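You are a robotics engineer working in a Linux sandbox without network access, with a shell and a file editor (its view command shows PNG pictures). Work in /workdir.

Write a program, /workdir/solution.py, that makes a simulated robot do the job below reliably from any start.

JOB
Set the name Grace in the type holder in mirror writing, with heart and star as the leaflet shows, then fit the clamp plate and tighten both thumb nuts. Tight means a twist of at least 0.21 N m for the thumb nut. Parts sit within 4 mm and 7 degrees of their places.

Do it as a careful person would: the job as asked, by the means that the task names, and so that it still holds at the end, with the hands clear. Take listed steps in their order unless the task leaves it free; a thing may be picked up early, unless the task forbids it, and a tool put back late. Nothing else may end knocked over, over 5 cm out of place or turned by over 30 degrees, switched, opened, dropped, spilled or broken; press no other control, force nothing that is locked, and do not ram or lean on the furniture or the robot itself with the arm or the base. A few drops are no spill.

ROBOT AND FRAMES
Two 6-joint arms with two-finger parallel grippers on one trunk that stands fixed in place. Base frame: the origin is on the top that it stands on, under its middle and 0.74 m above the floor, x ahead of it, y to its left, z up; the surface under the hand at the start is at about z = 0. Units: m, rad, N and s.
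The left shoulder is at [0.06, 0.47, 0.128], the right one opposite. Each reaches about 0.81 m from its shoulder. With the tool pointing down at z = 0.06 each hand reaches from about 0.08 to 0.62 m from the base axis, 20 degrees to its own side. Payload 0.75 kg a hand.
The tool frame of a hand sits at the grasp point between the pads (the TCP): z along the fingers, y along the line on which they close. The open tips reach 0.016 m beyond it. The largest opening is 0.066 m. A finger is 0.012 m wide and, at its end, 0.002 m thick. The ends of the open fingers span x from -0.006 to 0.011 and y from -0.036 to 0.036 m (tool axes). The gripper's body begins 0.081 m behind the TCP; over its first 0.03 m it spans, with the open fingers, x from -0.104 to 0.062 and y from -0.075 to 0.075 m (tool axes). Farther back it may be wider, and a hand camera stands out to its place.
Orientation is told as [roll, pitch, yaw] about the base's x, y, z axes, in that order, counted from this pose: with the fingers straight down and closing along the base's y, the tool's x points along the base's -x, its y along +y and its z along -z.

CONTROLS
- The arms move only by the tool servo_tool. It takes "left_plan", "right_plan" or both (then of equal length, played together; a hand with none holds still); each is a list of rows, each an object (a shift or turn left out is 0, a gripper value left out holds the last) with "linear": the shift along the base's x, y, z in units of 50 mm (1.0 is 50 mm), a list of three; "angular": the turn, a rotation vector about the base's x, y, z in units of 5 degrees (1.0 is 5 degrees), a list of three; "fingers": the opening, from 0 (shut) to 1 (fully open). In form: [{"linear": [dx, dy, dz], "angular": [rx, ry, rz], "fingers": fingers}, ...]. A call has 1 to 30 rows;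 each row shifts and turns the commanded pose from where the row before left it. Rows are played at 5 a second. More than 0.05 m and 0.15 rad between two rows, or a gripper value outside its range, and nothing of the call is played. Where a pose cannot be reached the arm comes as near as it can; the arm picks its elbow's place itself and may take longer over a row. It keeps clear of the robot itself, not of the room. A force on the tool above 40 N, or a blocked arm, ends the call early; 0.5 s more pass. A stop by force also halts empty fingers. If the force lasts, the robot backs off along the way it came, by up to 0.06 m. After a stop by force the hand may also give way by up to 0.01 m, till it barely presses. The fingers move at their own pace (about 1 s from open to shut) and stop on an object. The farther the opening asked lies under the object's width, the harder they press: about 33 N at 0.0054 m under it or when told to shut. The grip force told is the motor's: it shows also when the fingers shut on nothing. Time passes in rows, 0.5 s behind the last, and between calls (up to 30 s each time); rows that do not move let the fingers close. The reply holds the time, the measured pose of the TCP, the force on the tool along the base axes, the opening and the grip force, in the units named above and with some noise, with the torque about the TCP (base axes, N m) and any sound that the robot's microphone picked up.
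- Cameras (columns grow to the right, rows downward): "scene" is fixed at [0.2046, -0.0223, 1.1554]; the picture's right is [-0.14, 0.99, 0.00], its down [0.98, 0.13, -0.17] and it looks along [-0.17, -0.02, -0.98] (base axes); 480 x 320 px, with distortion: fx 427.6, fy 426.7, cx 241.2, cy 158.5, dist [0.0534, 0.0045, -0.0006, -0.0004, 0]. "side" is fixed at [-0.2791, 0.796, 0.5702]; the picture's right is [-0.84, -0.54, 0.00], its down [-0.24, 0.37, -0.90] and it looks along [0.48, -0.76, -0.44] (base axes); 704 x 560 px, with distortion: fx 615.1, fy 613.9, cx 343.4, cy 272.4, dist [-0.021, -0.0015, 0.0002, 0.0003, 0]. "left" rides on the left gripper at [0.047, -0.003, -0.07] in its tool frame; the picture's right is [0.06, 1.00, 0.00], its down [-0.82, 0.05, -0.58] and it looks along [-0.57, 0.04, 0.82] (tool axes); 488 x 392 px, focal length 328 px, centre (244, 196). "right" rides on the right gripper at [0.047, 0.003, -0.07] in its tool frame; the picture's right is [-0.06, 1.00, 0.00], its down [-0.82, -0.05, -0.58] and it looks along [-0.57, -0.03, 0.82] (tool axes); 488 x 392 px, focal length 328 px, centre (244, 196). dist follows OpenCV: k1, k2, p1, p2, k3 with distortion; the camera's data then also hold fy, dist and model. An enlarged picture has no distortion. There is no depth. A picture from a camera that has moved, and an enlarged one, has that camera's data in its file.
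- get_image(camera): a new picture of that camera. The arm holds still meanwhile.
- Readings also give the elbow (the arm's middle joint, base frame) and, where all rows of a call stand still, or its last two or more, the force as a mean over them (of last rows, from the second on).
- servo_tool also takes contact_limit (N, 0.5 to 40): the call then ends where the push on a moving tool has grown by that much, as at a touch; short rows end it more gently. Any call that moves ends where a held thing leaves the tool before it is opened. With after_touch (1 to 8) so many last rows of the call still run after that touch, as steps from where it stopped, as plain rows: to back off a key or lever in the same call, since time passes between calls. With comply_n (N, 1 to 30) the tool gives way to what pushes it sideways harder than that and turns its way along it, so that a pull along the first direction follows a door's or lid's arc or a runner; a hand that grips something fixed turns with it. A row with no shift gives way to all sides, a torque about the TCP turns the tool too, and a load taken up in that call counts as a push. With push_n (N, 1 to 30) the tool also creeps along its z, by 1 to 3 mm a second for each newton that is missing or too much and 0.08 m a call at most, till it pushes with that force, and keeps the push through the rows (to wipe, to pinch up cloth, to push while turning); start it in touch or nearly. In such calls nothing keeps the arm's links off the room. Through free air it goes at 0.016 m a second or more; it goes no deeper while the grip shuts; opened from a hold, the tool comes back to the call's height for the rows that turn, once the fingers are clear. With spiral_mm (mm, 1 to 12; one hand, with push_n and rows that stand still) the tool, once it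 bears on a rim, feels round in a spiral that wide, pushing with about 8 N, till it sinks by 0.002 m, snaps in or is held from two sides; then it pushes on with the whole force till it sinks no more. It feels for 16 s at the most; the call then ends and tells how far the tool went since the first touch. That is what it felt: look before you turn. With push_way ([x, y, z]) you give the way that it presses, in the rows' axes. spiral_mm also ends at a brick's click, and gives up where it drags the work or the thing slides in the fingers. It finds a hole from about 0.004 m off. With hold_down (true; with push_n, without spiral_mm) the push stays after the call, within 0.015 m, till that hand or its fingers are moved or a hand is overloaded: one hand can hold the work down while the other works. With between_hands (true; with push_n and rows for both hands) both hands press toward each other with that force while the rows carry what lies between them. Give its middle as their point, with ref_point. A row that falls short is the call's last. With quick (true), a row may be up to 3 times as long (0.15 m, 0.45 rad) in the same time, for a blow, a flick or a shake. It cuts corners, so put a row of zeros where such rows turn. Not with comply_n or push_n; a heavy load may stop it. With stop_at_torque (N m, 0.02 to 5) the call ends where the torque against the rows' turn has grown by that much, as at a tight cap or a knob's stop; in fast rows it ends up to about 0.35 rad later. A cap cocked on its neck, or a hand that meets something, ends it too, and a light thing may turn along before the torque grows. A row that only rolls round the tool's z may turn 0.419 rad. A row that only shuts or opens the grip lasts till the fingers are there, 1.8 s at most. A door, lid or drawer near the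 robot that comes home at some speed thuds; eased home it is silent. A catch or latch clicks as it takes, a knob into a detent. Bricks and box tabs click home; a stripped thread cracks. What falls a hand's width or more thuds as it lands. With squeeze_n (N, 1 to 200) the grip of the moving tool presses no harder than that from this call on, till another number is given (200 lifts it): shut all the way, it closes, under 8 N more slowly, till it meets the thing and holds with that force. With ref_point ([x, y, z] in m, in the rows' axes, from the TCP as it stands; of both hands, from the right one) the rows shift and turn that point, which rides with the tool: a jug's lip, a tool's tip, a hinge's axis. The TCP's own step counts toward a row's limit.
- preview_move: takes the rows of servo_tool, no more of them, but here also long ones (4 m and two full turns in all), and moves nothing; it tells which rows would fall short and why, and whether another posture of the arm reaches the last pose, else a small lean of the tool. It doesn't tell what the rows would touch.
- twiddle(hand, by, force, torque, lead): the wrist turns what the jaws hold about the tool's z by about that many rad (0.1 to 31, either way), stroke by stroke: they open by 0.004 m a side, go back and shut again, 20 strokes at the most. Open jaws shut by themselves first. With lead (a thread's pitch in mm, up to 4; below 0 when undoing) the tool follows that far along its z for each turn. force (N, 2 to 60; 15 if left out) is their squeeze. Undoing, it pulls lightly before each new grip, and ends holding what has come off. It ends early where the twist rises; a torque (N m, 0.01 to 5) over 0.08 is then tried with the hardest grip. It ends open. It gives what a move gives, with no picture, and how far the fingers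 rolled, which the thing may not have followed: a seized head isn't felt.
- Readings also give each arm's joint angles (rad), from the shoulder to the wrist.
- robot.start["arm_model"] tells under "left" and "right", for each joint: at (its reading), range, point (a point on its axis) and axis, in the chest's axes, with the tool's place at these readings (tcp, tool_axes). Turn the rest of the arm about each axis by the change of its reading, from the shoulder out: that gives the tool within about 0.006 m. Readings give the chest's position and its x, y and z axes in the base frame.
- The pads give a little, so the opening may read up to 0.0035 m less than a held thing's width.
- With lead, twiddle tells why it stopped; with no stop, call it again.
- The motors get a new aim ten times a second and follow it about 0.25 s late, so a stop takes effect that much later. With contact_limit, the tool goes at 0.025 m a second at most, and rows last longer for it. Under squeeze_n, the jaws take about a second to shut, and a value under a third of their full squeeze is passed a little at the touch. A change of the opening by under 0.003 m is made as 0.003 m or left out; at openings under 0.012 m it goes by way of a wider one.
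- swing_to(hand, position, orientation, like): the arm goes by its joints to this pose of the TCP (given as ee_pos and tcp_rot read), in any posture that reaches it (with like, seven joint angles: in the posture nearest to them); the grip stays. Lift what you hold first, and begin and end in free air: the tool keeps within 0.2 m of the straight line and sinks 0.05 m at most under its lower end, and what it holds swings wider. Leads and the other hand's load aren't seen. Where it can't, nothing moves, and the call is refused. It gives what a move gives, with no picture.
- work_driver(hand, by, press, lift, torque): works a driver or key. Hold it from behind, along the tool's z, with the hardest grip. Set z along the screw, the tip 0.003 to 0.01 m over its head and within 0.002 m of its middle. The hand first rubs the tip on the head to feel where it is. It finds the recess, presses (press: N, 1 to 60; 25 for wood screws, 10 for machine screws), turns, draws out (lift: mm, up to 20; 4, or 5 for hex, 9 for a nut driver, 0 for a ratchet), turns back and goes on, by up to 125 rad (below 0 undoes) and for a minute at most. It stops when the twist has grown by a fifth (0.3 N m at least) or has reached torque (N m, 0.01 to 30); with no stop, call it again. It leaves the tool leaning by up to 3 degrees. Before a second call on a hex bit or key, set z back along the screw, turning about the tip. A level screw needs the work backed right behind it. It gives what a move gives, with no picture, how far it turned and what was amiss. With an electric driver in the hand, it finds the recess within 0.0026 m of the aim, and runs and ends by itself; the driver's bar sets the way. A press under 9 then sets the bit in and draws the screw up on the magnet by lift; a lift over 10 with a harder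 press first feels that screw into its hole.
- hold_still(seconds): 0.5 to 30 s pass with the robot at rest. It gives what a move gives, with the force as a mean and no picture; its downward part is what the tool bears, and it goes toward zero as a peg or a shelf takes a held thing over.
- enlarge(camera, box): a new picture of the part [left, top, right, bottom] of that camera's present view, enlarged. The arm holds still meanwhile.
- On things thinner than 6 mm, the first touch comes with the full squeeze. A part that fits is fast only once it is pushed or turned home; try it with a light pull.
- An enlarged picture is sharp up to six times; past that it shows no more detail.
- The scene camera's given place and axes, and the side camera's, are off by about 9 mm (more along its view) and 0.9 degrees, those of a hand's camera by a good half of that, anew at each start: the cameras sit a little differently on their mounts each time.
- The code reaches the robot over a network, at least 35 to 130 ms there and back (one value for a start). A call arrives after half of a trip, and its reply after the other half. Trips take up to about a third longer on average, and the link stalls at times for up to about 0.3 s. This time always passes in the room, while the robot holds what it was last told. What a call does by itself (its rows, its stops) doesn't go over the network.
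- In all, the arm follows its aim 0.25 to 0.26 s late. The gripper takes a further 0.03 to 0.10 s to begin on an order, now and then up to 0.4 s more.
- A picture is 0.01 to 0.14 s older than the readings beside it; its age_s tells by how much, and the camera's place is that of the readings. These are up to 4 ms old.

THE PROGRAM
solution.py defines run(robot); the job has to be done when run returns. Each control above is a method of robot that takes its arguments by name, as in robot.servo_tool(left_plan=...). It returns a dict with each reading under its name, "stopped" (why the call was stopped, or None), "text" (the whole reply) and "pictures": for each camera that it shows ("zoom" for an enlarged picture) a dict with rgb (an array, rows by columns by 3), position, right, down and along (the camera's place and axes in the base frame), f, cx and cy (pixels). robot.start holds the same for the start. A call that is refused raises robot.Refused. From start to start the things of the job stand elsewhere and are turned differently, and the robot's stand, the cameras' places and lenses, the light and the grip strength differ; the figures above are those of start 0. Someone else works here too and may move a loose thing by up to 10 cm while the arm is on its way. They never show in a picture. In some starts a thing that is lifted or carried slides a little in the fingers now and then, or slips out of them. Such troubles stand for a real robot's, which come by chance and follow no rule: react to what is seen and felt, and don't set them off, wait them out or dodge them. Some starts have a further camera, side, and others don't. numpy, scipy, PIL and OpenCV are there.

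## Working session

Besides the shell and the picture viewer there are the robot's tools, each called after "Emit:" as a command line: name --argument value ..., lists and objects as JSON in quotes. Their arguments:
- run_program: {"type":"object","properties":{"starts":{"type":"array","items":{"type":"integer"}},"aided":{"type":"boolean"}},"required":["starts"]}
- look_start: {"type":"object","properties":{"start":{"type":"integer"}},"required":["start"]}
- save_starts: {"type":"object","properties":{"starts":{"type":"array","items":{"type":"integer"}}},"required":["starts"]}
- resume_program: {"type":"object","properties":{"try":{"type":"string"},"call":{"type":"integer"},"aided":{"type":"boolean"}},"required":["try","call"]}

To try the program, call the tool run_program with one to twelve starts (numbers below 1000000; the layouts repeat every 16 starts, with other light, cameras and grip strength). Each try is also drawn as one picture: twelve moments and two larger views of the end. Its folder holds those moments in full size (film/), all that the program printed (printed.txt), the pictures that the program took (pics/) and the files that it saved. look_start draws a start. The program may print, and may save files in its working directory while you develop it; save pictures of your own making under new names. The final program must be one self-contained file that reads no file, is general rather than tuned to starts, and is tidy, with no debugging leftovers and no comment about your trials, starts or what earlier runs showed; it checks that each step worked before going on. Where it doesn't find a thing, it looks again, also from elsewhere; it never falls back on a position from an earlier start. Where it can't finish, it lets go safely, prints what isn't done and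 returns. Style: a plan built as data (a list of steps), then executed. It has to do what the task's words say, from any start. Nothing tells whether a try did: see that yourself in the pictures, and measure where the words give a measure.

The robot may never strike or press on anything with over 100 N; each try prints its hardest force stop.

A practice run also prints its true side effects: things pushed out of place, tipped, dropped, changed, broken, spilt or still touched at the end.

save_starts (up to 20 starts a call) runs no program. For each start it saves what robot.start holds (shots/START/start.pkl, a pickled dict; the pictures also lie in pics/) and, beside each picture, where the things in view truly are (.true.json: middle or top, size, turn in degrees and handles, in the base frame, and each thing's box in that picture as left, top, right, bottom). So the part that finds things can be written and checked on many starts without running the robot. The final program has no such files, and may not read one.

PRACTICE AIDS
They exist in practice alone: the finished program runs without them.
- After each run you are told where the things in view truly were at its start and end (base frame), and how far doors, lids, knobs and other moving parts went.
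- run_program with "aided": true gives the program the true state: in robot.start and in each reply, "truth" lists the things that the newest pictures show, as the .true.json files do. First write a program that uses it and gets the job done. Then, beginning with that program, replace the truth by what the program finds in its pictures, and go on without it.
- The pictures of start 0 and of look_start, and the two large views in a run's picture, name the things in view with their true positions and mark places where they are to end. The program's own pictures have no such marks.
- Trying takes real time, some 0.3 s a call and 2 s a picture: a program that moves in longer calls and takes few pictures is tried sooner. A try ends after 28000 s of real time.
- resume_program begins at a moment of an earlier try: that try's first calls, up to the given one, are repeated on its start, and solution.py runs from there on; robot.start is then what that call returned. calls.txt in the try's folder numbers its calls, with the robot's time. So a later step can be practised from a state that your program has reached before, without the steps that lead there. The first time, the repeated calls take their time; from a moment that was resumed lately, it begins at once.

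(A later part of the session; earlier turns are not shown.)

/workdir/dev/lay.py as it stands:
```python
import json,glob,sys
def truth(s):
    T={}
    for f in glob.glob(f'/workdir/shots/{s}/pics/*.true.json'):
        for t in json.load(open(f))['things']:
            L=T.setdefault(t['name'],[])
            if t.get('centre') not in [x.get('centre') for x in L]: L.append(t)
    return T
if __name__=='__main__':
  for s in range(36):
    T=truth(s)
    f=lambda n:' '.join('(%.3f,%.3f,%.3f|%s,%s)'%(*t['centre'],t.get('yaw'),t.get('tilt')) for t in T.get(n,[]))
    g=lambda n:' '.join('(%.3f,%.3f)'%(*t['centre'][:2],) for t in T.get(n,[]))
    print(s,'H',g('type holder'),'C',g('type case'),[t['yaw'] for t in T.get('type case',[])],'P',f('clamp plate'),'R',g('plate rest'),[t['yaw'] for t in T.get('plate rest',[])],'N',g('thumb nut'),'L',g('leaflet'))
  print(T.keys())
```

```bash
cd /workdir && cat dev/tail.py dev/resume.py dev/pick.py dev/sub.py build.sh; python3 dev/lay.py; ls runs | tail -12
```

```text
# ---- dev only
import pickle as _pickle, time as _time, traceback as _tb, base64 as _b64, zlib as _z
np.set_printoptions(precision=2, suppress=True, linewidth=200)
def mmdeg(v): return np.r_[v[:3]*1e3, np.degrees(v[3:])]
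class _Log:
    def __init__(s, robot):
        s.r=robot; s.log=[('start',{},s.strip(robot.start))]; s.start=robot.start; s.Refused=robot.Refused; s.notes=[]; s.last=robot.start; s.lines=[]; s.base=globals().get('BASE',0)
    def strip(s, r):
        d=dict(r); d['pictures']={c:{k:v for k,v in p.items() if k!='rgb'} for c,p in r.get('pictures',{}).items()}; return d
    def __getattr__(s, name):
        def f(**k):
            try: r=getattr(s.r,name)(**k)
            except s.Refused as e:
                s.log.append((name,k,{'refused':str(e)})); s.say('REFUSED',name,e); raise
            s.log.append((name,k,s.strip(r)))
            if 'time' in r: s.last=r
            if r.get('stopped') or name=='swing_to' or (name!='preview_move' and 'out of reach' in r.get('text','')) or 'sound' in r.get('text',''): s.say('  !',name,r.get('stopped'),[l for l in r['text'].split('\n') if 'sound' in l or 'rolled' in l])
            return r
        return f
    def say(s,*a): s.lines.append('%d t%.0f '%(len(s.log)-1,s.last.get('time',0))+' '.join(str(x) for x in a))
    def save(s): _pickle.dump((s.log,s.notes),open('log.pkl','wb')); open('trace.txt','w').write('\n'.join(s.lines)+'\n')
_locate=locate
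def locate(shape,view,guess,doubt,screens=()):
    t=_time.process_time(); f=_locate(shape,view,guess,doubt,screens)
    nm=lambda sh:next(k for k,v in {**TYPES,**{k:v for k,v in globals().items() if isinstance(v,Shape)}}.items() if v is sh)
    LOG.notes.append(dict(kind='fit',call=len(LOG.log)-1,shape=nm(shape),guess=guess,doubt=doubt,fit=tuple(f),screens=[(nm(a),b) for a,b in screens],clear=cv2.imencode('.png',view.clear)[1],cpu=_time.process_time()-t))
    return f
def _trace(cls,name,show):
    f=getattr(cls,name)
    def g(self,*a,**k):
        r=f(self,*a,**k); LOG.say(' ',name,*show(self,r,*a)); return r
    setattr(cls,name,g)
def _fits(): return ' '.join('%s%.2f'%(n['shape'][:2],n['fit'][1]) for n in LOG.notes if n['kind']=='fit' and n['call']==len(LOG.log)-1)
_trace(Hands,'go',lambda s,r,arm,anchor,goal,marks:(arm.side[0],anchor,(goal[:3,3]*1e3).round(1),'miss',mmdeg(r).round(1),'F',LOG.last.get(arm.side+'_ft_force'),_fits()))
_trace(Hands,'pick',lambda s,r,arm,name,*a:(arm.side,name,r,mmdeg(untwist(DOWN@arm.hold)).round(1),arm.opening))
_trace(Hands,'put_down',lambda s,r,arm:(arm.side,))
_trace(Hands,'take_in',lambda s,r,chart,sight:(sorted(s.known),'room %.3f'%s.room,' '.join('%s%.2f'%(r[1][:2],r[0]) for r in sorted(getattr(chart,'readings',[]),key=lambda r:-r[0])[:11])))
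_trace(Job,'stroke',lambda s,r,name,*a:(name,r,'tool',mmdeg(s.world.errors[s.world.slots['right','tool']]).round(2),'sag',(s.right.sag*1e3).round()))
_trace(Job,'hover',lambda s,r,*a:(_fits(),'rowX',np.array([s.in_holder(n)[0,3]*1e3 for n in s.placed if n in ROW]).round(1)))
_trace(Job,'check',lambda s,r,name,goal,*a:(name,mmdeg(gap(goal,s.in_holder(name))).round(1),_fits()))
_trace(Arm,'roll',lambda s,r,a:(round(a/DEG),'T',round(s.torque,2),'F',LOG.last['right_ft_force'],'pos',(s.reading[:3,3]*1e3).round(1),np.degrees(s.reading[:2,2]).round(1),s.opening))
_print=print
def print(*a): LOG.say('##',*a); _print(LOG.lines[-1][:220])
def _state(job): return dict(world=job.world.__dict__,arms=[{k:v for k,v in a.__dict__.items() if k not in('robot','world')} for a in job.arms],job={k:v for k,v in job.__dict__.items() if k not in('robot','world','arms','left','right')})
_attempt=attempt
def attempt(job,words,action,name):
    LOG.say('STEP',words); LOG.notes.append(dict(kind='state',call=len(LOG.log)-1+LOG.base,step=words,state=_pickle.dumps(_state(job))))
    r=_attempt(job,words,action,name); LOG.save(); return r
if 'STATE' in globals():
    def _init(job,robot):
        S=_pickle.loads(_z.decompress(_b64.b64decode(STATE))); job.robot=robot; job.world=Map(); job.world.__dict__.update(S['world']); job.__dict__.update(S['job'])
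        job.arms=job.left,job.right=[Arm.__new__(Arm) for _ in range(2)]
        for a,d in zip(job.arms,S['arms']): a.__dict__.update(d,robot=robot,world=job.world)
    Job.__init__=_init; PLAN=PLAN[([p[0] for p in PLAN]+['clear the hands']).index(STEP):]
if 'UNTIL' in globals(): PLAN=PLAN[:[p[0] for p in PLAN].index(UNTIL)+1]
_run=run
def run(robot):
    global LOG
    LOG=_Log(robot)
    try: _run(LOG)
    except Exception: _print(_tb.format_exc())
    finally:
        LOG.save(); _print('calls',len(LOG.log),'time',LOG.last['time'],'cpu',round(_time.process_time(),1))
# python3 dev/resume.py RUN "step words" ["until words"] [extra files] : build a dev program that starts at that step
import sys,glob,pickle,base64,zlib,os
d=glob.glob('/workdir/runs/'+sys.argv[1]+'*')[0]; L,N=pickle.load(open(d+'/log.pkl','rb'))
n=[n for n in N if n['kind']=='state' and sys.argv[2] in n['step']][0]
s='\nSTATE=%r\nSTEP=%r\nBASE=%d\n'%(base64.b64encode(zlib.compress(n['state'])).decode(),n['step'],n['call'])
if len(sys.argv)>3 and sys.argv[3]: s+='UNTIL=%r\n'%sys.argv[3]
open('/workdir/tmp/state.py','w').write(s); os.system('/workdir/build.sh dev tmp/state.py '+' '.join(sys.argv[4:])); print('resume',os.path.basename(d),n['call'])
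# python3 dev/pick.py RUN scale cols call call ... : overlays of chosen calls (nearest picture at or after)
from lib import *
from show import loadrun,getshape
d=glob.glob('runs/'+sys.argv[1]+'*')[0]; L,N,P=loadrun(d); sc=float(sys.argv[2]); ims=[]
for c in map(int,sys.argv[4:]):
    i=min(k for k in P if k>=c); v=load(P[i]); ns=[n for n in N if n['call']==i]
    if ns: v.clear=cv2.imdecode(ns[0]['clear'],0)
    im=cv2.resize(np.ascontiguousarray(v.rgb[:,:,::-1]),None,fx=sc,fy=sc,interpolation=cv2.INTER_CUBIC)
    if os.environ.get('G'): im=(255*(im/255.)**float(os.environ['G'])).astype(np.uint8)
    for k,n in enumerate(ns*(not os.environ.get('RAW'))):
        f=Fit(*n['fit']); _,px,_=v.trace(getshape(n['shape']),f.pose,[(getshape(s),p) for s,p in n['screens']])
        for u in px: cv2.circle(im,tuple(np.round(((u+.5)*sc-.5)*16).astype(int)),10,[(0,0,255),(0,255,0),(255,0,255),(255,255,0)][k%4],-1,cv2.LINE_AA,4)
    cv2.putText(im,'%d '%i+' '.join('%s %.2f'%(n['shape'][:5],n['fit'][1]) for n in ns[:5]),(3,im.shape[0]-6),0,.45,(0,255,255),1); ims.append(im)
mont(ims,'tmp/a.png',int(sys.argv[3]),1)
def sub(p,a,b):
    p='/workdir/'+p; s=open(p).read(); assert s.count(a)==1,(p,s.count(a),a); open(p,'w').write(s.replace(a,b))
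#!/bin/sh
# ./build.sh            final program;  ./build.sh dev [extra files]   with logging
cd /workdir
if [ "$1" = dev ]; then shift; cat src/*.py "$@" dev/tail.py > solution.py; else cat src/*.py > solution.py; fi
python3 -m py_compile solution.py && wc -l solution.py
0 H  C (0.117,0.207) [-64.0] P (-0.099,-0.104,0.003|4.0,0) R (0.210,-0.270) [-90.0] N (0.219,0.017) (-0.035,-0.212) L (0.361,-0.172)
1 H (0.300,-0.263) C (0.293,0.090) [-94.0] P (0.430,-0.334,0.016|63.0,0) R (0.432,-0.247) [-97.0] N (0.209,-0.381) (0.137,-0.309) L (0.632,-0.190)
2 H (0.300,-0.163) C (0.199,0.176) [-66.0] P (0.436,-0.331,0.011|-69.0,25) R (0.409,-0.288) [-78.0] N (0.225,-0.171) (0.390,-0.143) L (0.628,-0.167)
3 H (0.250,-0.213) C (0.250,0.135) [-118.0] P (0.339,-0.271,0.017|-101.0,0) R (0.339,-0.271) [-101.0] N (0.131,-0.365) (0.423,-0.184) L (0.569,-0.225)
4 H (0.250,-0.213) C (0.181,0.154) [-83.0] P (0.327,-0.387,0.011|-89.0,25) R (0.360,-0.320) [-90.0] N (0.176,-0.331) (0.374,-0.129) L (0.579,-0.151)
5 H (0.150,-0.213) C (0.220,0.126) [-103.0] P (0.291,-0.335,0.016|-76.0,0) R (0.302,-0.249) [-87.0] N (0.038,-0.320) (0.231,-0.166) L (0.474,-0.148)
6 H (0.250,-0.213) C (0.281,0.114) [-111.0] P (0.354,-0.367,0.016|103.0,17) R (0.333,-0.337) [-97.0] N (0.086,-0.197) (0.424,-0.107) L (0.566,-0.262)
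7 H (0.300,-0.263) C (0.275,0.121) [-104.0] P (0.379,-0.292,0.011|87.0,25) R (0.410,-0.370) [-90.0] N (0.203,-0.265) (0.123,-0.281) L (0.592,-0.203)
8 H (0.200,-0.263) C (0.303,0.075) [-86.0] P (0.295,-0.481,0.016|-99.0,0) R (0.291,-0.386) [-86.0] N (0.285,-0.187) (0.085,-0.224) L (0.515,-0.171)
9 H (0.300,-0.263) C (0.218,0.115) [-54.0] P (0.405,-0.259,0.011|-97.0,25) R (0.383,-0.300) [-92.0] N (0.188,-0.453) (0.203,-0.348) L (0.619,-0.259)
10 H (0.300,-0.263) C (0.227,0.113) [-61.0] P (0.410,-0.135,0.003|-85.0,0) R (0.410,-0.370) [-90.0] N (0.148,-0.370) (0.485,-0.223) L (0.641,-0.137)
11 H (0.300,-0.263) C (0.304,0.061) [-74.0] P (0.431,-0.305,0.011|-96.0,25) R (0.410,-0.431) [-79.0] N (0.157,-0.206) (0.385,-0.109) L (0.641,-0.137)
12 H (0.200,-0.263) C (0.225,0.123) [-112.0] P (0.349,-0.218,0.012|80.0,5) R (0.310,-0.370) [-90.0] N (0.103,-0.179) (0.263,-0.166) L (0.544,-0.234)
13 H (0.300,-0.263) C (0.250,0.071) [-59.0] P (0.433,-0.333,0.016|76.0,0) R (0.454,-0.314) [-91.0] N (0.207,-0.167) (0.204,-0.456) L (0.614,-0.282)
14 H (0.300,-0.263) C (0.228,0.063) [-88.0] P (0.427,-0.072,0.003|95.0,0) R (0.410,-0.370) [-90.0] N (0.122,-0.114) (0.132,-0.359) L (0.627,-0.191)
15 H (0.250,-0.213) C (0.191,0.122) [-54.0] P (0.371,-0.339,0.016|-77.0,6) R (0.380,-0.262) [-97.0] N (0.308,-0.179) (0.168,-0.321) L (0.567,-0.140)
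16 H  C (0.117,0.207) [-64.0] P (-0.099,-0.104,0.003|4.0,0) R (0.210,-0.270) [-90.0] N (0.219,0.017) (-0.035,-0.212) L (0.361,-0.172)
17 H (0.300,-0.263) C (0.293,0.090) [-94.0] P (0.430,-0.334,0.016|63.0,0) R (0.432,-0.247) [-97.0] N (0.209,-0.381) (0.137,-0.309) L (0.632,-0.190)
18 H (0.300,-0.163) C (0.199,0.176) [-66.0] P (0.436,-0.331,0.011|-69.0,25) R (0.409,-0.288) [-78.0] N (0.225,-0.171) (0.390,-0.143) L (0.628,-0.167)
19 H (0.250,-0.213) C (0.250,0.135) [-118.0] P (0.339,-0.271,0.017|-101.0,0) R (0.339,-0.271) [-101.0] N (0.131,-0.365) (0.423,-0.184) L (0.569,-0.225)
20 H (0.250,-0.213) C (0.181,0.154) [-83.0] P (0.327,-0.387,0.011|-89.0,25) R (0.360,-0.320) [-90.0] N (0.176,-0.331) (0.374,-0.129) L (0.579,-0.151)
21 H (0.150,-0.213) C (0.220,0.126) [-103.0] P (0.291,-0.335,0.016|-76.0,0) R (0.302,-0.249) [-87.0] N (0.038,-0.320) (0.231,-0.166) L (0.474,-0.148)
22 H (0.250,-0.213) C (0.281,0.114) [-111.0] P (0.354,-0.367,0.016|103.0,17) R (0.333,-0.337) [-97.0] N (0.086,-0.197) (0.424,-0.107) L (0.566,-0.262)
23 H (0.300,-0.263) C (0.275,0.121) [-104.0] P (0.379,-0.292,0.011|87.0,25) R (0.410,-0.370) [-90.0] N (0.203,-0.265) (0.123,-0.281) L (0.592,-0.203)
24 H (0.200,-0.263) C (0.303,0.075) [-86.0] P (0.295,-0.481,0.016|-99.0,0) R (0.291,-0.386) [-86.0] N (0.285,-0.187) (0.085,-0.224) L (0.515,-0.171)
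25 H (0.300,-0.263) C (0.218,0.115) [-54.0] P (0.405,-0.259,0.011|-97.0,25) R (0.383,-0.300) [-92.0] N (0.188,-0.453) (0.203,-0.348) L (0.619,-0.259)
26 H (0.300,-0.263) C (0.227,0.113) [-61.0] P (0.410,-0.135,0.003|-85.0,0) R (0.410,-0.370) [-90.0] N (0.148,-0.370) (0.485,-0.223) L (0.641,-0.137)
27 H (0.300,-0.263) C (0.304,0.061) [-74.0] P (0.431,-0.305,0.011|-96.0,25) R (0.410,-0.431) [-79.0] N (0.157,-0.206) (0.385,-0.109) L (0.641,-0.137)
28 H (0.200,-0.263) C (0.225,0.123) [-112.0] P (0.349,-0.218,0.012|80.0,5) R (0.310,-0.370) [-90.0] N (0.103,-0.179) (0.263,-0.166) L (0.544,-0.234)
29 H (0.300,-0.263) C (0.250,0.071) [-59.0] P (0.433,-0.333,0.016|76.0,0) R (0.454,-0.314) [-91.0] N (0.207,-0.167) (0.204,-0.456) L (0.614,-0.282)
30 H (0.300,-0.263) C (0.228,0.063) [-88.0] P (0.427,-0.072,0.003|95.0,0) R (0.410,-0.370) [-90.0] N (0.122,-0.114) (0.132,-0.359) L (0.627,-0.191)
31 H (0.250,-0.213) C (0.191,0.122) [-54.0] P (0.371,-0.339,0.016|-77.0,6) R (0.380,-0.262) [-97.0] N (0.308,-0.179) (0.168,-0.321) L (0.567,-0.140)
32 H  C (0.117,0.207) [-64.0] P (-0.099,-0.104,0.003|4.0,0) R (0.210,-0.270) [-90.0] N (0.219,0.017) (-0.035,-0.212) L (0.361,-0.172)
33 H (0.300,-0.263) C (0.293,0.090) [-94.0] P (0.430,-0.334,0.016|63.0,0) R (0.432,-0.247) [-97.0] N (0.209,-0.381) (0.137,-0.309) L (0.632,-0.190)
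34 H (0.300,-0.163) C (0.199,0.176) [-66.0] P (0.436,-0.331,0.011|-69.0,25) R (0.409,-0.288) [-78.0] N (0.225,-0.171) (0.390,-0.143) L (0.628,-0.167)
35 H (0.250,-0.213) C (0.250,0.135) [-118.0] P (0.339,-0.271,0.017|-101.0,0) R (0.339,-0.271) [-101.0] N (0.131,-0.365) (0.423,-0.184) L (0.569,-0.225)
dict_keys(['star type', 'letter e type', 'letter c type', 'letter a type', 'letter r type', 'letter g type', 'heart type', 'clamp plate', 'thumb nut', 'letter b type', 'type holder', 'type case', 'letter k type', 'plate rest', 'leaflet'])
022_start19
022_start21
022_start25
023_start19
024_start2
025_start2
026_start48
027_start57
028_start57
029_start57
030_start64
030_start67
```

```bash
cd /workdir && ls runs/030_start67 runs/030_start67/film | head -40; awk '$1>=425' runs/030_start67/trace.txt | grep -v " roll " | cut -c1-200 | head -150
```

```text
runs/030_start67:
calls.txt
film
film.png
log.pkl
pics
printed.txt
solution.py
trace.txt

runs/030_start67/film:
00_0s.png
01_46s.png
02_97s.png
03_156s.png
04_247s.png
05_388s.png
06_590s.png
07_726s.png
08_861s.png
09_962s.png
10_1110s.png
11_1220s.png
425 t477   go r holder [ 0.  0. 18.] miss [-0.5  0.1  0.1  0.2  0.1 -0. ] F [-0.9, -1.3, -4.0] PL0.86 st0.89 E0.93 C0.90 A0.93 R0.93
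427 t478   go r holder [ 0.   0.  12.6] miss [ 0.2 -0.1 -1.2  0.3 -0.3 -0.1] F [-0.7, -1.8, -3.4] PL0.81 st0.68 E0.86 C0.87 A0.88 R0.83
429 t480   go r holder [0.  1.5 7. ] miss [ 0.2 -0.4 -0.6 -0.5 -0.2  0. ] F [-0.2, -0.3, -3.2] PL0.91 st0.76 E0.94 C0.92 A0.94 R0.90
431 t482   go r holder [0. 1. 1.] miss [-0.   0.  -0.2  0.2 -0.3  0. ] F [0.3, -0.8, 0.4] PL0.89 st0.84 E0.96 C0.94 A0.93 R0.89
435 t485   check plate [ 0.1  0.9  0.6 -0.2 -0.2  0. ] PL0.94
435 t485 STEP screw on the far nut
440 t490   go r far nut [ 0.5 -0.  37.8] miss [ 0.6 -0.6 -0.1  0.   0.  -0.1] F [-0.2, -0.4, -0.9] NU0.90
442 t492   go r far nut [ 0.5 -0.  19.8] miss [-0.9 -0.3 -1.2 -0.3  0.1  0.1] F [0.3, -0.8, -1.5] NU0.90
445 t495   pick right far nut True [  0.6   0.  -18.6   0.4   0.5  -0.1] 0.027
447 t498   hover NU0.57 NU0.64 PL0.85 st0.86 E0.93 rowX [-54.9 -37.1 -21.2  -3.6  14.6  32.6  52.3]
449 t501   go r holder [-97.5   0.   24. ] miss [ 0.1  1.4 -2.3  2.5  2.5 -0.1] F [-0.5, -3.0, -0.4] NU0.57 NU0.65 PL0.79 st0.99 E0.98
451 t502   go r holder [-97.5   0.   24. ] miss [ 0.7 -1.1  0.5  0.2  0.4 -0.1] F [-1.8, -3.4, -1.1] NU0.57 NU0.57 PL0.89 st0.95 E0.98
453 t504   go r holder [-97.5   0.   18. ] miss [-0.7  0.7 -1.   0.3  0.1 -0. ] F [-0.1, 0.2, -0.3] NU0.62 NU0.62 PL0.89 st0.98 E0.99
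455 t505   go r holder [-97.5   0.   18. ] miss [ 0.5  1.1 -0.1  0.3 -0.1 -0.1] F [0.4, 0.4, -0.5] NU0.58 NU0.58 PL0.85 st0.96 E0.99
457 t506   go r holder [-97.5   0.   18. ] miss [ 0.7  0.6  0.4 -0.7 -0.8 -0.2] F [-0.9, -1.8, -1.1] NU0.55 NU0.60 PL0.89 st0.96 E0.98
459 t508   go r holder [-97.5   0.   12.6] miss [-0.6  0.3  1.6 -0.2 -0.  -0.2] F [0.9, 1.8, 0.8] NU0.62 NU0.61 PL0.84 st0.96 E0.99
461 t509   go r holder [-97.5   0.    8.7] miss [-0.9  0.9  4.8  1.1  1.8 -0.5] F [1.1, 2.2, 5.7] NU0.65 NU0.65 PL0.97 st0.97 E0.98
463 t510   go r holder [-97.5   0.   18. ] miss [ 1.  -1.6 -0.4  0.3  0.4 -0.3] F [-1.4, -3.2, -0.4] NU0.64 NU0.68 PL0.79 st0.95 E0.97
465 t512   go r holder [-97.5   0.   18. ] miss [ 0.5  0.6 -0.1  0.3  0.1 -0.5] F [-0.7, -2.3, -2.2] NU0.75 NU0.75 PL0.98 st0.94 E0.99
467 t513   go r holder [-97.5   0.   12.6] miss [-0.4  0.9  1.3  0.4  0.4 -0.8] F [-1.5, -2.8, -0.3] NU0.79 NU0.75 PL1.00 st0.96 E0.98
469 t515   go r holder [-97.5   0.    8.7] miss [-1.2  1.2  5.4  0.4  0.8 -0.5] F [0.7, -0.2, 6.2] NU0.76 NU0.76 PL0.97 st0.97 E0.98
471 t516   go r holder [-96.9   0.   18. ] miss [-1.   0.9  0.7  0.2  0.4 -0.5] F [-0.3, 0.5, 0.7] NU0.76 NU0.76 PL0.97 st0.94 E0.98
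473 t518   go r holder [-96.9   0.   18. ] miss [ 0.7  0.  -1.7 -0.3 -0.3 -0.9] F [-0.4, -0.7, -0.5] NU0.79 NU0.79 PL1.00 st0.95 E0.98
475 t519   go r holder [-96.9   0.   18. ] miss [ 0.1 -1.1 -1.7 -0.2 -0.4 -0.4] F [-0.3, -2.1, -0.8] NU0.75 NU0.76 PL0.90 st0.97 E0.98
477 t520   go r holder [-96.9   0.   18. ] miss [-0.1  0.  -1.6  0.2 -0.2 -0.4] F [2.5, 4.9, -0.2] NU0.78 NU0.79 PL0.97 st0.94 E0.97
479 t522   go r holder [-96.9   0.   12.6] miss [-0.3 -0.2  1.6  0.   0.2 -0.2] F [-2.0, -1.8, -0.6] NU0.81 PL1.00 st0.96 E0.98
481 t523   go r holder [-96.9   0.    8.7] miss [-1.2  0.8  5.1  0.8  1.1 -0.3] F [0.3, -0.3, 7.4] NU0.83 PL1.00 st0.97 E0.98
483 t524   go r holder [-98.1   0.   18. ] miss [ 0.1 -0.1  2.4  0.1  0.2 -0.2] F [-1.4, -3.3, -1.2] NU0.79 NU0.78 PL0.81 st0.95 E0.98
485 t526   go r holder [-98.1   0.   18. ] miss [-0.4  0.8  1.4  0.1  0.2  0.1] F [-2.4, -3.6, -1.3] NU0.77 NU0.77 PL0.78 st0.99 E0.97
487 t527   go r holder [-98.1   0.   18. ] miss [-0.   0.9 -1.4 -0.  -0.3 -0. ] F [-0.5, -2.9, -0.6] NU0.80 NU0.80 PL0.84 st0.99 E0.98
489 t528   go r holder [-98.1   0.   12.6] miss [-1.1  1.2  1.   0.2  0.3 -0.1] F [0.8, 2.9, 0.5] NU0.85 PL1.00 st0.99 E0.96
491 t530   go r holder [-98.1   0.    8.7] miss [-1.6  1.1  2.3  0.6  0.8 -0. ] F [1.8, 5.9, 0.2] NU0.79 NU0.77 PL1.00 st0.99 E0.97
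496 t538   stroke far nut False tool [ 1.68  0.56 -1.5   0.21 -0.34 -0.04] sag [  2.  -5. -10.  -5.  -6.   2.]
498 t539   go r holder [-95.8  -0.6  27.3] miss [-1.1  0.6 -0.7 -0.1 -0.2  0.2] F [-0.2, 1.7, -0.3] PL0.96 st0.95 E0.00
500 t540   go r holder [-95.8  -0.6  27.3] miss [-0.7  0.6 -0.6 -0.1 -0.1  0.2] F [-0.1, 1.8, -0.4] PL0.91 st0.99 E0.00
506 t550   stroke far nut False tool [ 1.66  0.63 -1.18  0.19 -0.28 -0.04] sag [ 3. -9. -4. -8. -9.  6.]
508 t551   go r holder [-95.8  -0.6  27.3] miss [ 1.6  0.6 -1.2 -0.1 -0.3 -0.2] F [-0.1, -2.0, -0.8] PL0.93 st0.99 E0.00
510 t552   go r holder [-95.8  -0.6  27.3] miss [-1.1  0.5  0.7 -0.   0.2  0.1] F [-0.4, 0.4, -0.8] PL0.92 st0.99 E0.00
516 t562   stroke far nut False tool [ 1.68  0.6  -1.11  0.16 -0.27 -0.04] sag [  4.  -9.  -6. -10.  -8.   7.]
518 t563   go r holder [-95.8  -0.6  27.3] miss [ 0.2  0.7  0.6  0.1  0.  -0. ] F [0.4, 0.1, -1.1] PL0.93 st0.99 E0.00
524 t572   stroke far nut False tool [ 1.69  0.62 -1.09  0.16 -0.28 -0.04] sag [  4.  -9.  -5. -10. -10.   7.]
526 t574   go r holder [-95.8  -0.6  27.3] miss [ 1.8  0.  -1.2 -0.1 -0.3  0. ] F [-1.5, -1.7, -0.4] PL0.95 st0.88 E0.00
528 t575   go r holder [-95.8  -0.6  27.3] miss [ 0.9  0.3 -0.7 -0.  -0.1 -0. ] F [0.2, 0.5, -0.6] PL0.88 st1.00 E0.00
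534 t585   stroke far nut False tool [ 1.7   0.58 -1.1   0.13 -0.29 -0.04] sag [  4.  -8. -10. -10.  -9.   6.]
536 t586   go r holder [-95.8  -0.6  27.3] miss [ 1.   0.7  0.  -0.2 -0.1 -0. ] F [-1.2, -3.0, -1.3] PL0.91 st0.99 E0.00
538 t588   go r holder [-95.8  -0.6  27.3] miss [-0.5  1.6  0.4  0.1  0.4 -0.1] F [0.2, -0.2, -0.3] PL0.91 st1.00 E0.00
540 t589   go r holder [-95.8  -0.6  27.3] miss [ 0.6  0.6  0.8  0.2 -0.2 -0.1] F [1.0, 0.2, 0.2] PL0.88 st1.00 E0.00
546 t598   stroke far nut False tool [ 1.7   0.59 -1.05  0.12 -0.31 -0.04] sag [  6.  -6. -11. -12.  -9.   7.]
548 t599   go r holder [-95.8  -0.6  27.3] miss [-0.7  0.2  1.3  0.3  0.   0. ] F [-0.6, -3.2, -0.6] PL0.98 st0.93 E0.00
614 t664   stroke far nut False tool [ 1.69  0.58 -1.03  0.11 -0.29 -0.04] sag [  5.  -5. -10. -12. -10.   6.]
616 t665   go r holder [-95.8  -0.6  27.3] miss [-0.7  0.3 -0.9  0.1  0.1 -0. ] F [-0.9, -2.0, -1.7] PL0.98 st0.91 E0.00
622 t675   stroke far nut False tool [ 1.68  0.57 -0.98  0.1  -0.29 -0.04] sag [  5.  -5. -10. -12.  -8.   5.]
624 t676   go r holder [-95.8  -0.6  27.3] miss [-0.7  1.2 -1.1  0.2  0.2  0. ] F [1.4, 3.1, 0.8] PL0.96 st0.98 E0.00
626 t677   go r holder [-95.8  -0.6  27.3] miss [ 0.4  0.2 -0.5  0.1 -0.1  0. ] F [-0.5, 1.9, -0.3] PL0.95 st0.98 E0.00
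632 t687   stroke far nut False tool [ 1.67  0.57 -0.93  0.09 -0.3  -0.04] sag [  5.  -6. -11. -12.  -5.   6.]
634 t688   go r holder [-95.8  -0.6  27.3] miss [ 0.9  0.2 -0.4 -0.  -0.2 -0.1] F [-0.1, 0.2, -1.7] PL0.95 st0.42 E0.00
640 t698   stroke far nut False tool [ 1.67  0.56 -0.95  0.08 -0.3  -0.04] sag [  5.  -6. -11. -12.  -6.   4.]
642 t700   go r holder [-95.8  -0.6  27.3] miss [-1.   0.9 -0.9  0.1  0.2  0.1] F [2.0, 3.4, -0.5] PL0.87 st1.00 E0.00
644 t701   go r holder [-95.8  -0.6  27.3] miss [ 1.   0.5 -0.6 -0.  -0.2  0.2] F [-0.4, -1.7, -1.5] PL0.98 st0.97 E0.00
650 t710   stroke far nut False tool [ 1.66  0.56 -1.    0.08 -0.31 -0.04] sag [  6.  -7. -11. -14.  -6.   7.]
652 t712   go r holder [-95.8  -0.6  27.3] miss [-0.8  1.5 -0.2  0.2  0.   0. ] F [2.2, 3.9, 0.3] PL0.98 st0.97 E0.00
654 t713   go r holder [-95.8  -0.6  27.3] miss [ 0.4 -0.  -1.9 -0.   0.  -0.1] F [1.3, 4.5, 0.4] PL0.96 st0.97 E0.00
660 t723   stroke far nut False tool [ 1.67  0.56 -0.98  0.07 -0.3  -0.04] sag [  7.  -9. -12. -15.  -4.   7.]
662 t724   go r holder [-95.8  -0.6  27.3] miss [ 0.2  0.1 -0.4  0.1 -0.1  0.3] F [0.9, 1.0, -0.6] PL0.91 st0.97 E0.00
668 t735   stroke far nut False tool [ 1.67  0.56 -0.96  0.06 -0.3  -0.04] sag [  7.  -8. -13. -16.  -3.  10.]
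670 t736   go r holder [-95.8  -0.6  27.3] miss [-0.9  0.6  1.4  0.3  0.   0.3] F [1.5, 2.7, 0.2] PL0.80 st1.00 E0.00
676 t746   stroke far nut False tool [ 1.68  0.56 -0.97  0.04 -0.31 -0.04] sag [  6.  -8. -10. -14.  -5.  11.]
678 t747   go r holder [-95.8  -0.6  27.3] miss [ 0.   1.   1.1  0.2  0.1 -0.1] F [-0.9, -1.8, -1.1] PL0.79 st1.00 E0.00
680 t748   go r holder [-95.8  -0.6  27.3] miss [ 0.3  0.2  0.3  0.1  0.  -0.1] F [0.3, 1.2, -0.3] PL0.79 st1.00 E0.00
683 t753   ! servo_tool stopped in row 11 (right hand): the torque grew by the amount asked; the commanded pose is now the measured one []
688 t758   stroke far nut True tool [ 1.66  0.6  -1.02  0.11 -0.3  -0.04] sag [  7.  -6. -11. -14.  -6.  10.]
689 t759   ! swing_to None []
690 t761 STEP screw on the near nut
690 t761   pick right near nut False [  0.   0.   0.   0. 180.   0.] 0.0387
691 t764   pick left near nut False [  0.   0.   0.   0. 180.   0.] 0.0313
691 t764   pick right near nut False [  0.   0.   0.   0. 180.   0.] 0.0387
691 t764   pick left near nut False [  0.   0.   0.   0. 180.   0.] 0.0313
696 t769   go r near nut [11.2 -9.4 37.3] miss [ 0.   0.8  1.3 -0.1 -0.3  0.5] F [0.6, -0.3, -1.3] NU0.98
698 t771   go r near nut [ 6.5 -5.5 20.4] miss [ 0.1 -0.1  0.7  0.1  0.   0.2] F [1.0, 3.3, -1.6] NU0.99
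701 t774   pick right near nut True [ -1.   -0.1 -22.8  -7.1 -19.2  39. ] 0.027
708 t789   put_down right
713 t798   go r near nut [ 0.4 -0.3 37.8] miss [-0.6 -0.2  0.   0.3  0.2  0.6] F [0.4, -0.7, -1.8] NU0.93
715 t800   go r near nut [ 0.4 -0.3 19.8] miss [-0.6  1.1  0.2 -0.   0.1  0.3] F [0.2, -0.3, -0.9] NU0.93
718 t802   pick right near nut True [  0.6  -0.  -20.2   0.2  -0.2  39.4] 0.027
720 t808   hover NU0.89 PL0.92 G0.00 he0.00 rowX [-54.8 -36.8 -21.   -3.4  14.8  32.7  52.4]
722 t811   go r holder [97.5  0.  24. ] miss [-1.5 -0.1 -1.1  1.   0.8 -0.1] F [0.8, 0.0, -0.8] NU0.63 NU0.76 PL0.72 G0.00 he0.31
724 t813   go r holder [97.5  0.  18. ] miss [ 1.1  0.6  0.3  0.2 -0.1 -0.1] F [0.7, -0.1, -1.1] NU0.78 NU0.79 PL0.90 G0.00 he0.00
726 t814   go r holder [97.5  0.  18. ] miss [-0.4  1.3 -0.5  0.7  0.4  0.3] F [0.0, -0.4, -0.3] NU0.72 NU0.78 PL0.92 G0.00 he1.00
728 t815   go r holder [97.5  0.  18. ] miss [ 0.5 -0.1 -0.   0.2 -0.2 -0.2] F [0.3, -0.4, -1.4] NU0.78 NU0.78 PL0.93 G0.00 he0.73
730 t817   go r holder [97.5  0.  12.6] miss [-0.   0.6  0.   0.1 -0.  -0.1] F [-2.1, 0.1, -1.1] NU0.79 NU0.79 PL0.92 G0.00 he0.73
732 t818   go r holder [97.5  0.   8.7] miss [-1.   1.1  2.3  0.4  0.2 -0.1] F [0.3, -0.3, -1.4] NU0.78 NU0.82 PL0.95 G0.00 he0.80
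737 t826   stroke near nut False tool [ 1.65  0.62 -0.71  0.11 -0.3  -0.03] sag [ -2. -17.  -6.   0.  -3.  -1.]
739 t827   go r holder [99.2 -0.6 27.3] miss [-1.1  0.1  3.2  0.7  0.8  0.1] F [1.3, 1.5, 0.4] PL0.31 G0.75 he0.71
741 t829   go r holder [99.2 -0.6 27.3] miss [ 2.4 -1.2 -1.2 -0.4 -0.1  0.1] F [-0.2, -1.1, -0.9] PL0.82 G0.89 he0.74
743 t830   go r holder [99.2 -0.6 27.3] miss [ 1.4 -0.  -1.5  0.  -0.2 -0. ] F [-0.3, 0.3, 0.0] PL0.87 G0.88 he0.73
749 t840   stroke near nut False tool [ 1.62  0.63 -1.15  0.15 -0.3  -0.03] sag [ -0. -14.  -7.   2.  -0.  -2.]
751 t841   go r holder [99.1 -0.6 27.3] miss [-0.  -0.5 -0.3  0.1  0.1 -0. ] F [1.1, 0.0, -0.8] PL0.81 G0.83 he0.76
753 t843 ## screw on the near nut: near nut is not on its stud
781 t861   take_in ['A', 'B', 'C', 'E', 'G', 'K', 'R', 'far nut', 'heart', 'holder', 'plate', 'spot', 'star'] room 0.057 K0.91 B0.83 he0.59 st0.56 he0.55 he0.52 he0.52 E0.52 A0.51 he0.51 he0.49
804 t872   take_in ['A', 'B', 'C', 'E', 'G', 'K', 'R', 'far nut', 'heart', 'holder', 'plate', 'spot', 'star'] room 0.057 K0.92 B0.83 st0.56 he0.55 E0.52 he0.52 he0.51 he0.51 A0.51 he0.49 he0.49
816 t887   take_in ['A', 'B', 'C', 'E', 'G', 'K', 'R', 'far nut', 'heart', 'holder', 'plate', 'spot', 'star'] room 0.057 he0.59 he0.56 he0.56 he0.50 A0.47 he0.46 he0.44 he0.44 he0.44 he0.44 he0.43
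828 t898   take_in ['A', 'B', 'C', 'E', 'G', 'K', 'R', 'far nut', 'heart', 'holder', 'plate', 'spot', 'star'] room 0.057 st0.79 A0.73 G0.69 he0.60 he0.57 he0.55 he0.52 he0.51 C0.49 he0.49 he0.48
840 t908   take_in ['A', 'B', 'C', 'E', 'G', 'K', 'R', 'far nut', 'heart', 'holder', 'plate', 'spot', 'star'] room 0.057 he0.61 he0.57 he0.56 he0.56 he0.52 he0.52 he0.51 he0.46 he0.46 he0.46 he0.45
852 t920   take_in ['A', 'B', 'C', 'E', 'G', 'K', 'R', 'far nut', 'heart', 'holder', 'plate', 'spot', 'star'] room 0.057 B0.69 he0.57 he0.48 he0.44 he0.44 he0.44 he0.44 he0.43 he0.43 he0.43 he0.43
864 t930   take_in ['A', 'B', 'C', 'E', 'G', 'K', 'R', 'far nut', 'heart', 'holder', 'plate', 'spot', 'star'] room 0.057 he0.81 he0.58 he0.56 he0.56 he0.52 he0.52 A0.49 he0.48 he0.46 he0.45 he0.45
864 t930 ## screw on the near nut: cannot find near nut
891 t951   take_in ['A', 'B', 'C', 'E', 'G', 'K', 'R', 'far nut', 'heart', 'holder', 'plate', 'spot', 'star'] room 0.057 K0.91 B0.83 he0.59 st0.56 he0.53 E0.52 he0.52 he0.52 A0.51 he0.50 he0.49
914 t962   take_in ['A', 'B', 'C', 'E', 'G', 'K', 'R', 'far nut', 'heart', 'holder', 'plate', 'spot', 'star'] room 0.057 K0.92 B0.83 st0.56 he0.55 E0.52 he0.52 he0.52 A0.51 he0.50 he0.50 he0.50
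926 t977   take_in ['A', 'B', 'C', 'E', 'G', 'K', 'R', 'far nut', 'heart', 'holder', 'plate', 'spot', 'star'] room 0.057 he0.60 he0.58 he0.55 he0.54 he0.50 he0.46 he0.45 he0.44 he0.44 he0.43 he0.43
938 t988   take_in ['A', 'B', 'C', 'E', 'G', 'K', 'R', 'far nut', 'heart', 'holder', 'plate', 'spot', 'star'] room 0.057 st0.78 he0.77 A0.72 he0.60 he0.57 he0.55 he0.51 he0.50 C0.50 he0.49 A0.48
950 t999   take_in ['A', 'B', 'C', 'E', 'G', 'K', 'R', 'far nut', 'heart', 'holder', 'plate', 'spot', 'star'] room 0.057 he0.61 he0.58 he0.57 he0.56 he0.53 he0.53 he0.50 he0.47 he0.47 he0.46 he0.45
962 t1010   take_in ['A', 'B', 'C', 'E', 'G', 'K', 'R', 'far nut', 'heart', 'holder', 'plate', 'spot', 'star'] room 0.057 B0.59 he0.58 he0.49 he0.48 he0.48 he0.44 he0.44 he0.44 he0.44 he0.43 he0.43
974 t1021   take_in ['A', 'B', 'C', 'E', 'G', 'K', 'R', 'far nut', 'heart', 'holder', 'plate', 'spot', 'star'] room 0.057 he0.56 he0.53 he0.53 he0.52 he0.50 he0.50 he0.49 he0.47 he0.47 he0.47 he0.46
974 t1021 ## screw on the near nut: cannot find near nut
1001 t1042   take_in ['A', 'B', 'C', 'E', 'G', 'K', 'R', 'far nut', 'heart', 'holder', 'plate', 'spot', 'star'] room 0.057 K0.91 B0.83 st0.56 he0.54 E0.52 he0.52 he0.52 he0.52 A0.51 he0.51 he0.49
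1024 t1053   take_in ['A', 'B', 'C', 'E', 'G', 'K', 'R', 'far nut', 'heart', 'holder', 'plate', 'spot', 'star'] room 0.057 K0.92 B0.83 st0.56 he0.55 E0.52 he0.52 he0.51 A0.51 he0.50 he0.50 he0.50
1036 t1069   take_in ['A', 'B', 'C', 'E', 'G', 'K', 'R', 'far nut', 'heart', 'holder', 'plate', 'spot', 'star'] room 0.057 he0.59 he0.57 he0.56 he0.50 A0.47 he0.46 he0.46 he0.45 he0.44 he0.44 he0.43
1048 t1080   take_in ['A', 'B', 'C', 'E', 'G', 'K', 'R', 'far nut', 'heart', 'holder', 'plate', 'spot', 'star'] room 0.057 st0.78 R0.74 A0.72 he0.60 he0.55 he0.55 he0.50 he0.49 C0.48 he0.48 he0.48
1060 t1090   take_in ['A', 'B', 'C', 'E', 'G', 'K', 'R', 'far nut', 'heart', 'holder', 'plate', 'spot', 'star'] room 0.057 he0.62 he0.58 he0.58 he0.57 he0.53 he0.53 he0.52 he0.52 he0.51 he0.46 he0.45
1072 t1102   take_in ['A', 'B', 'C', 'E', 'G', 'K', 'R', 'far nut', 'heart', 'holder', 'plate', 'spot', 'star'] room 0.057 B0.71 he0.57 he0.50 he0.49 he0.45 he0.44 he0.44 he0.43 he0.43 he0.43 he0.43
1084 t1113   take_in ['A', 'B', 'C', 'E', 'G', 'K', 'R', 'far nut', 'heart', 'holder', 'plate', 'spot', 'star'] room 0.057 he0.58 he0.56 he0.54 he0.51 he0.50 he0.49 he0.47 he0.47 he0.46 he0.46 he0.46
1084 t1113 ## screw on the near nut: cannot find near nut
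1111 t1134   take_in ['A', 'B', 'C', 'E', 'G', 'K', 'R', 'far nut', 'heart', 'holder', 'plate', 'spot', 'star'] room 0.057 K0.91 B0.83 he0.59 st0.57 he0.53 E0.52 he0.52 he0.52 he0.52 A0.51 he0.50
1134 t1146   take_in ['A', 'B', 'C', 'E', 'G', 'K', 'R', 'far nut', 'heart', 'holder', 'plate', 'spot', 'star'] room 0.057 K0.94 B0.83 st0.56 he0.54 he0.54 E0.52 A0.51 he0.51 he0.51 he0.51 he0.49
1146 t1162   take_in ['A', 'B', 'C', 'E', 'G', 'K', 'R', 'far nut', 'heart', 'holder', 'plate', 'spot', 'star'] room 0.057 he0.59 he0.58 he0.57 he0.50 he0.50 he0.47 he0.46 he0.45 he0.45 he0.44 he0.44
1158 t1174   take_in ['A', 'B', 'C', 'E', 'G', 'K', 'R', 'far nut', 'heart', 'holder', 'plate', 'spot', 'star'] room 0.057 st0.78 R0.74 A0.72 he0.60 he0.56 he0.55 he0.50 C0.50 he0.48 he0.48 he0.48
1170 t1185   take_in ['A', 'B', 'C', 'E', 'G', 'K', 'R', 'far nut', 'heart', 'holder', 'plate', 'spot', 'star'] room 0.057 he0.66 he0.64 he0.58 he0.56 he0.55 he0.50 he0.50 he0.47 he0.46 he0.46 he0.46
1182 t1197   take_in ['A', 'B', 'C', 'E', 'G', 'K', 'R', 'far nut', 'heart', 'holder', 'plate', 'spot', 'star'] room 0.057 B0.71 he0.57 he0.51 he0.48 he0.46 he0.46 he0.45 he0.44 he0.44 he0.44 he0.43
1194 t1209   take_in ['A', 'B', 'C', 'E', 'G', 'K', 'R', 'far nut', 'heart', 'holder', 'plate', 'spot', 'star'] room 0.057 he0.56 he0.55 he0.53 he0.53 he0.51 he0.50 he0.49 he0.49 he0.48 he0.48 he0.47
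1194 t1209 ## screw on the near nut: cannot find near nut
1194 t1209 STEP clear the hands
1196 t1220 ## Not done: screw on the near nut; tighten the far nut; tighten the near nut
```

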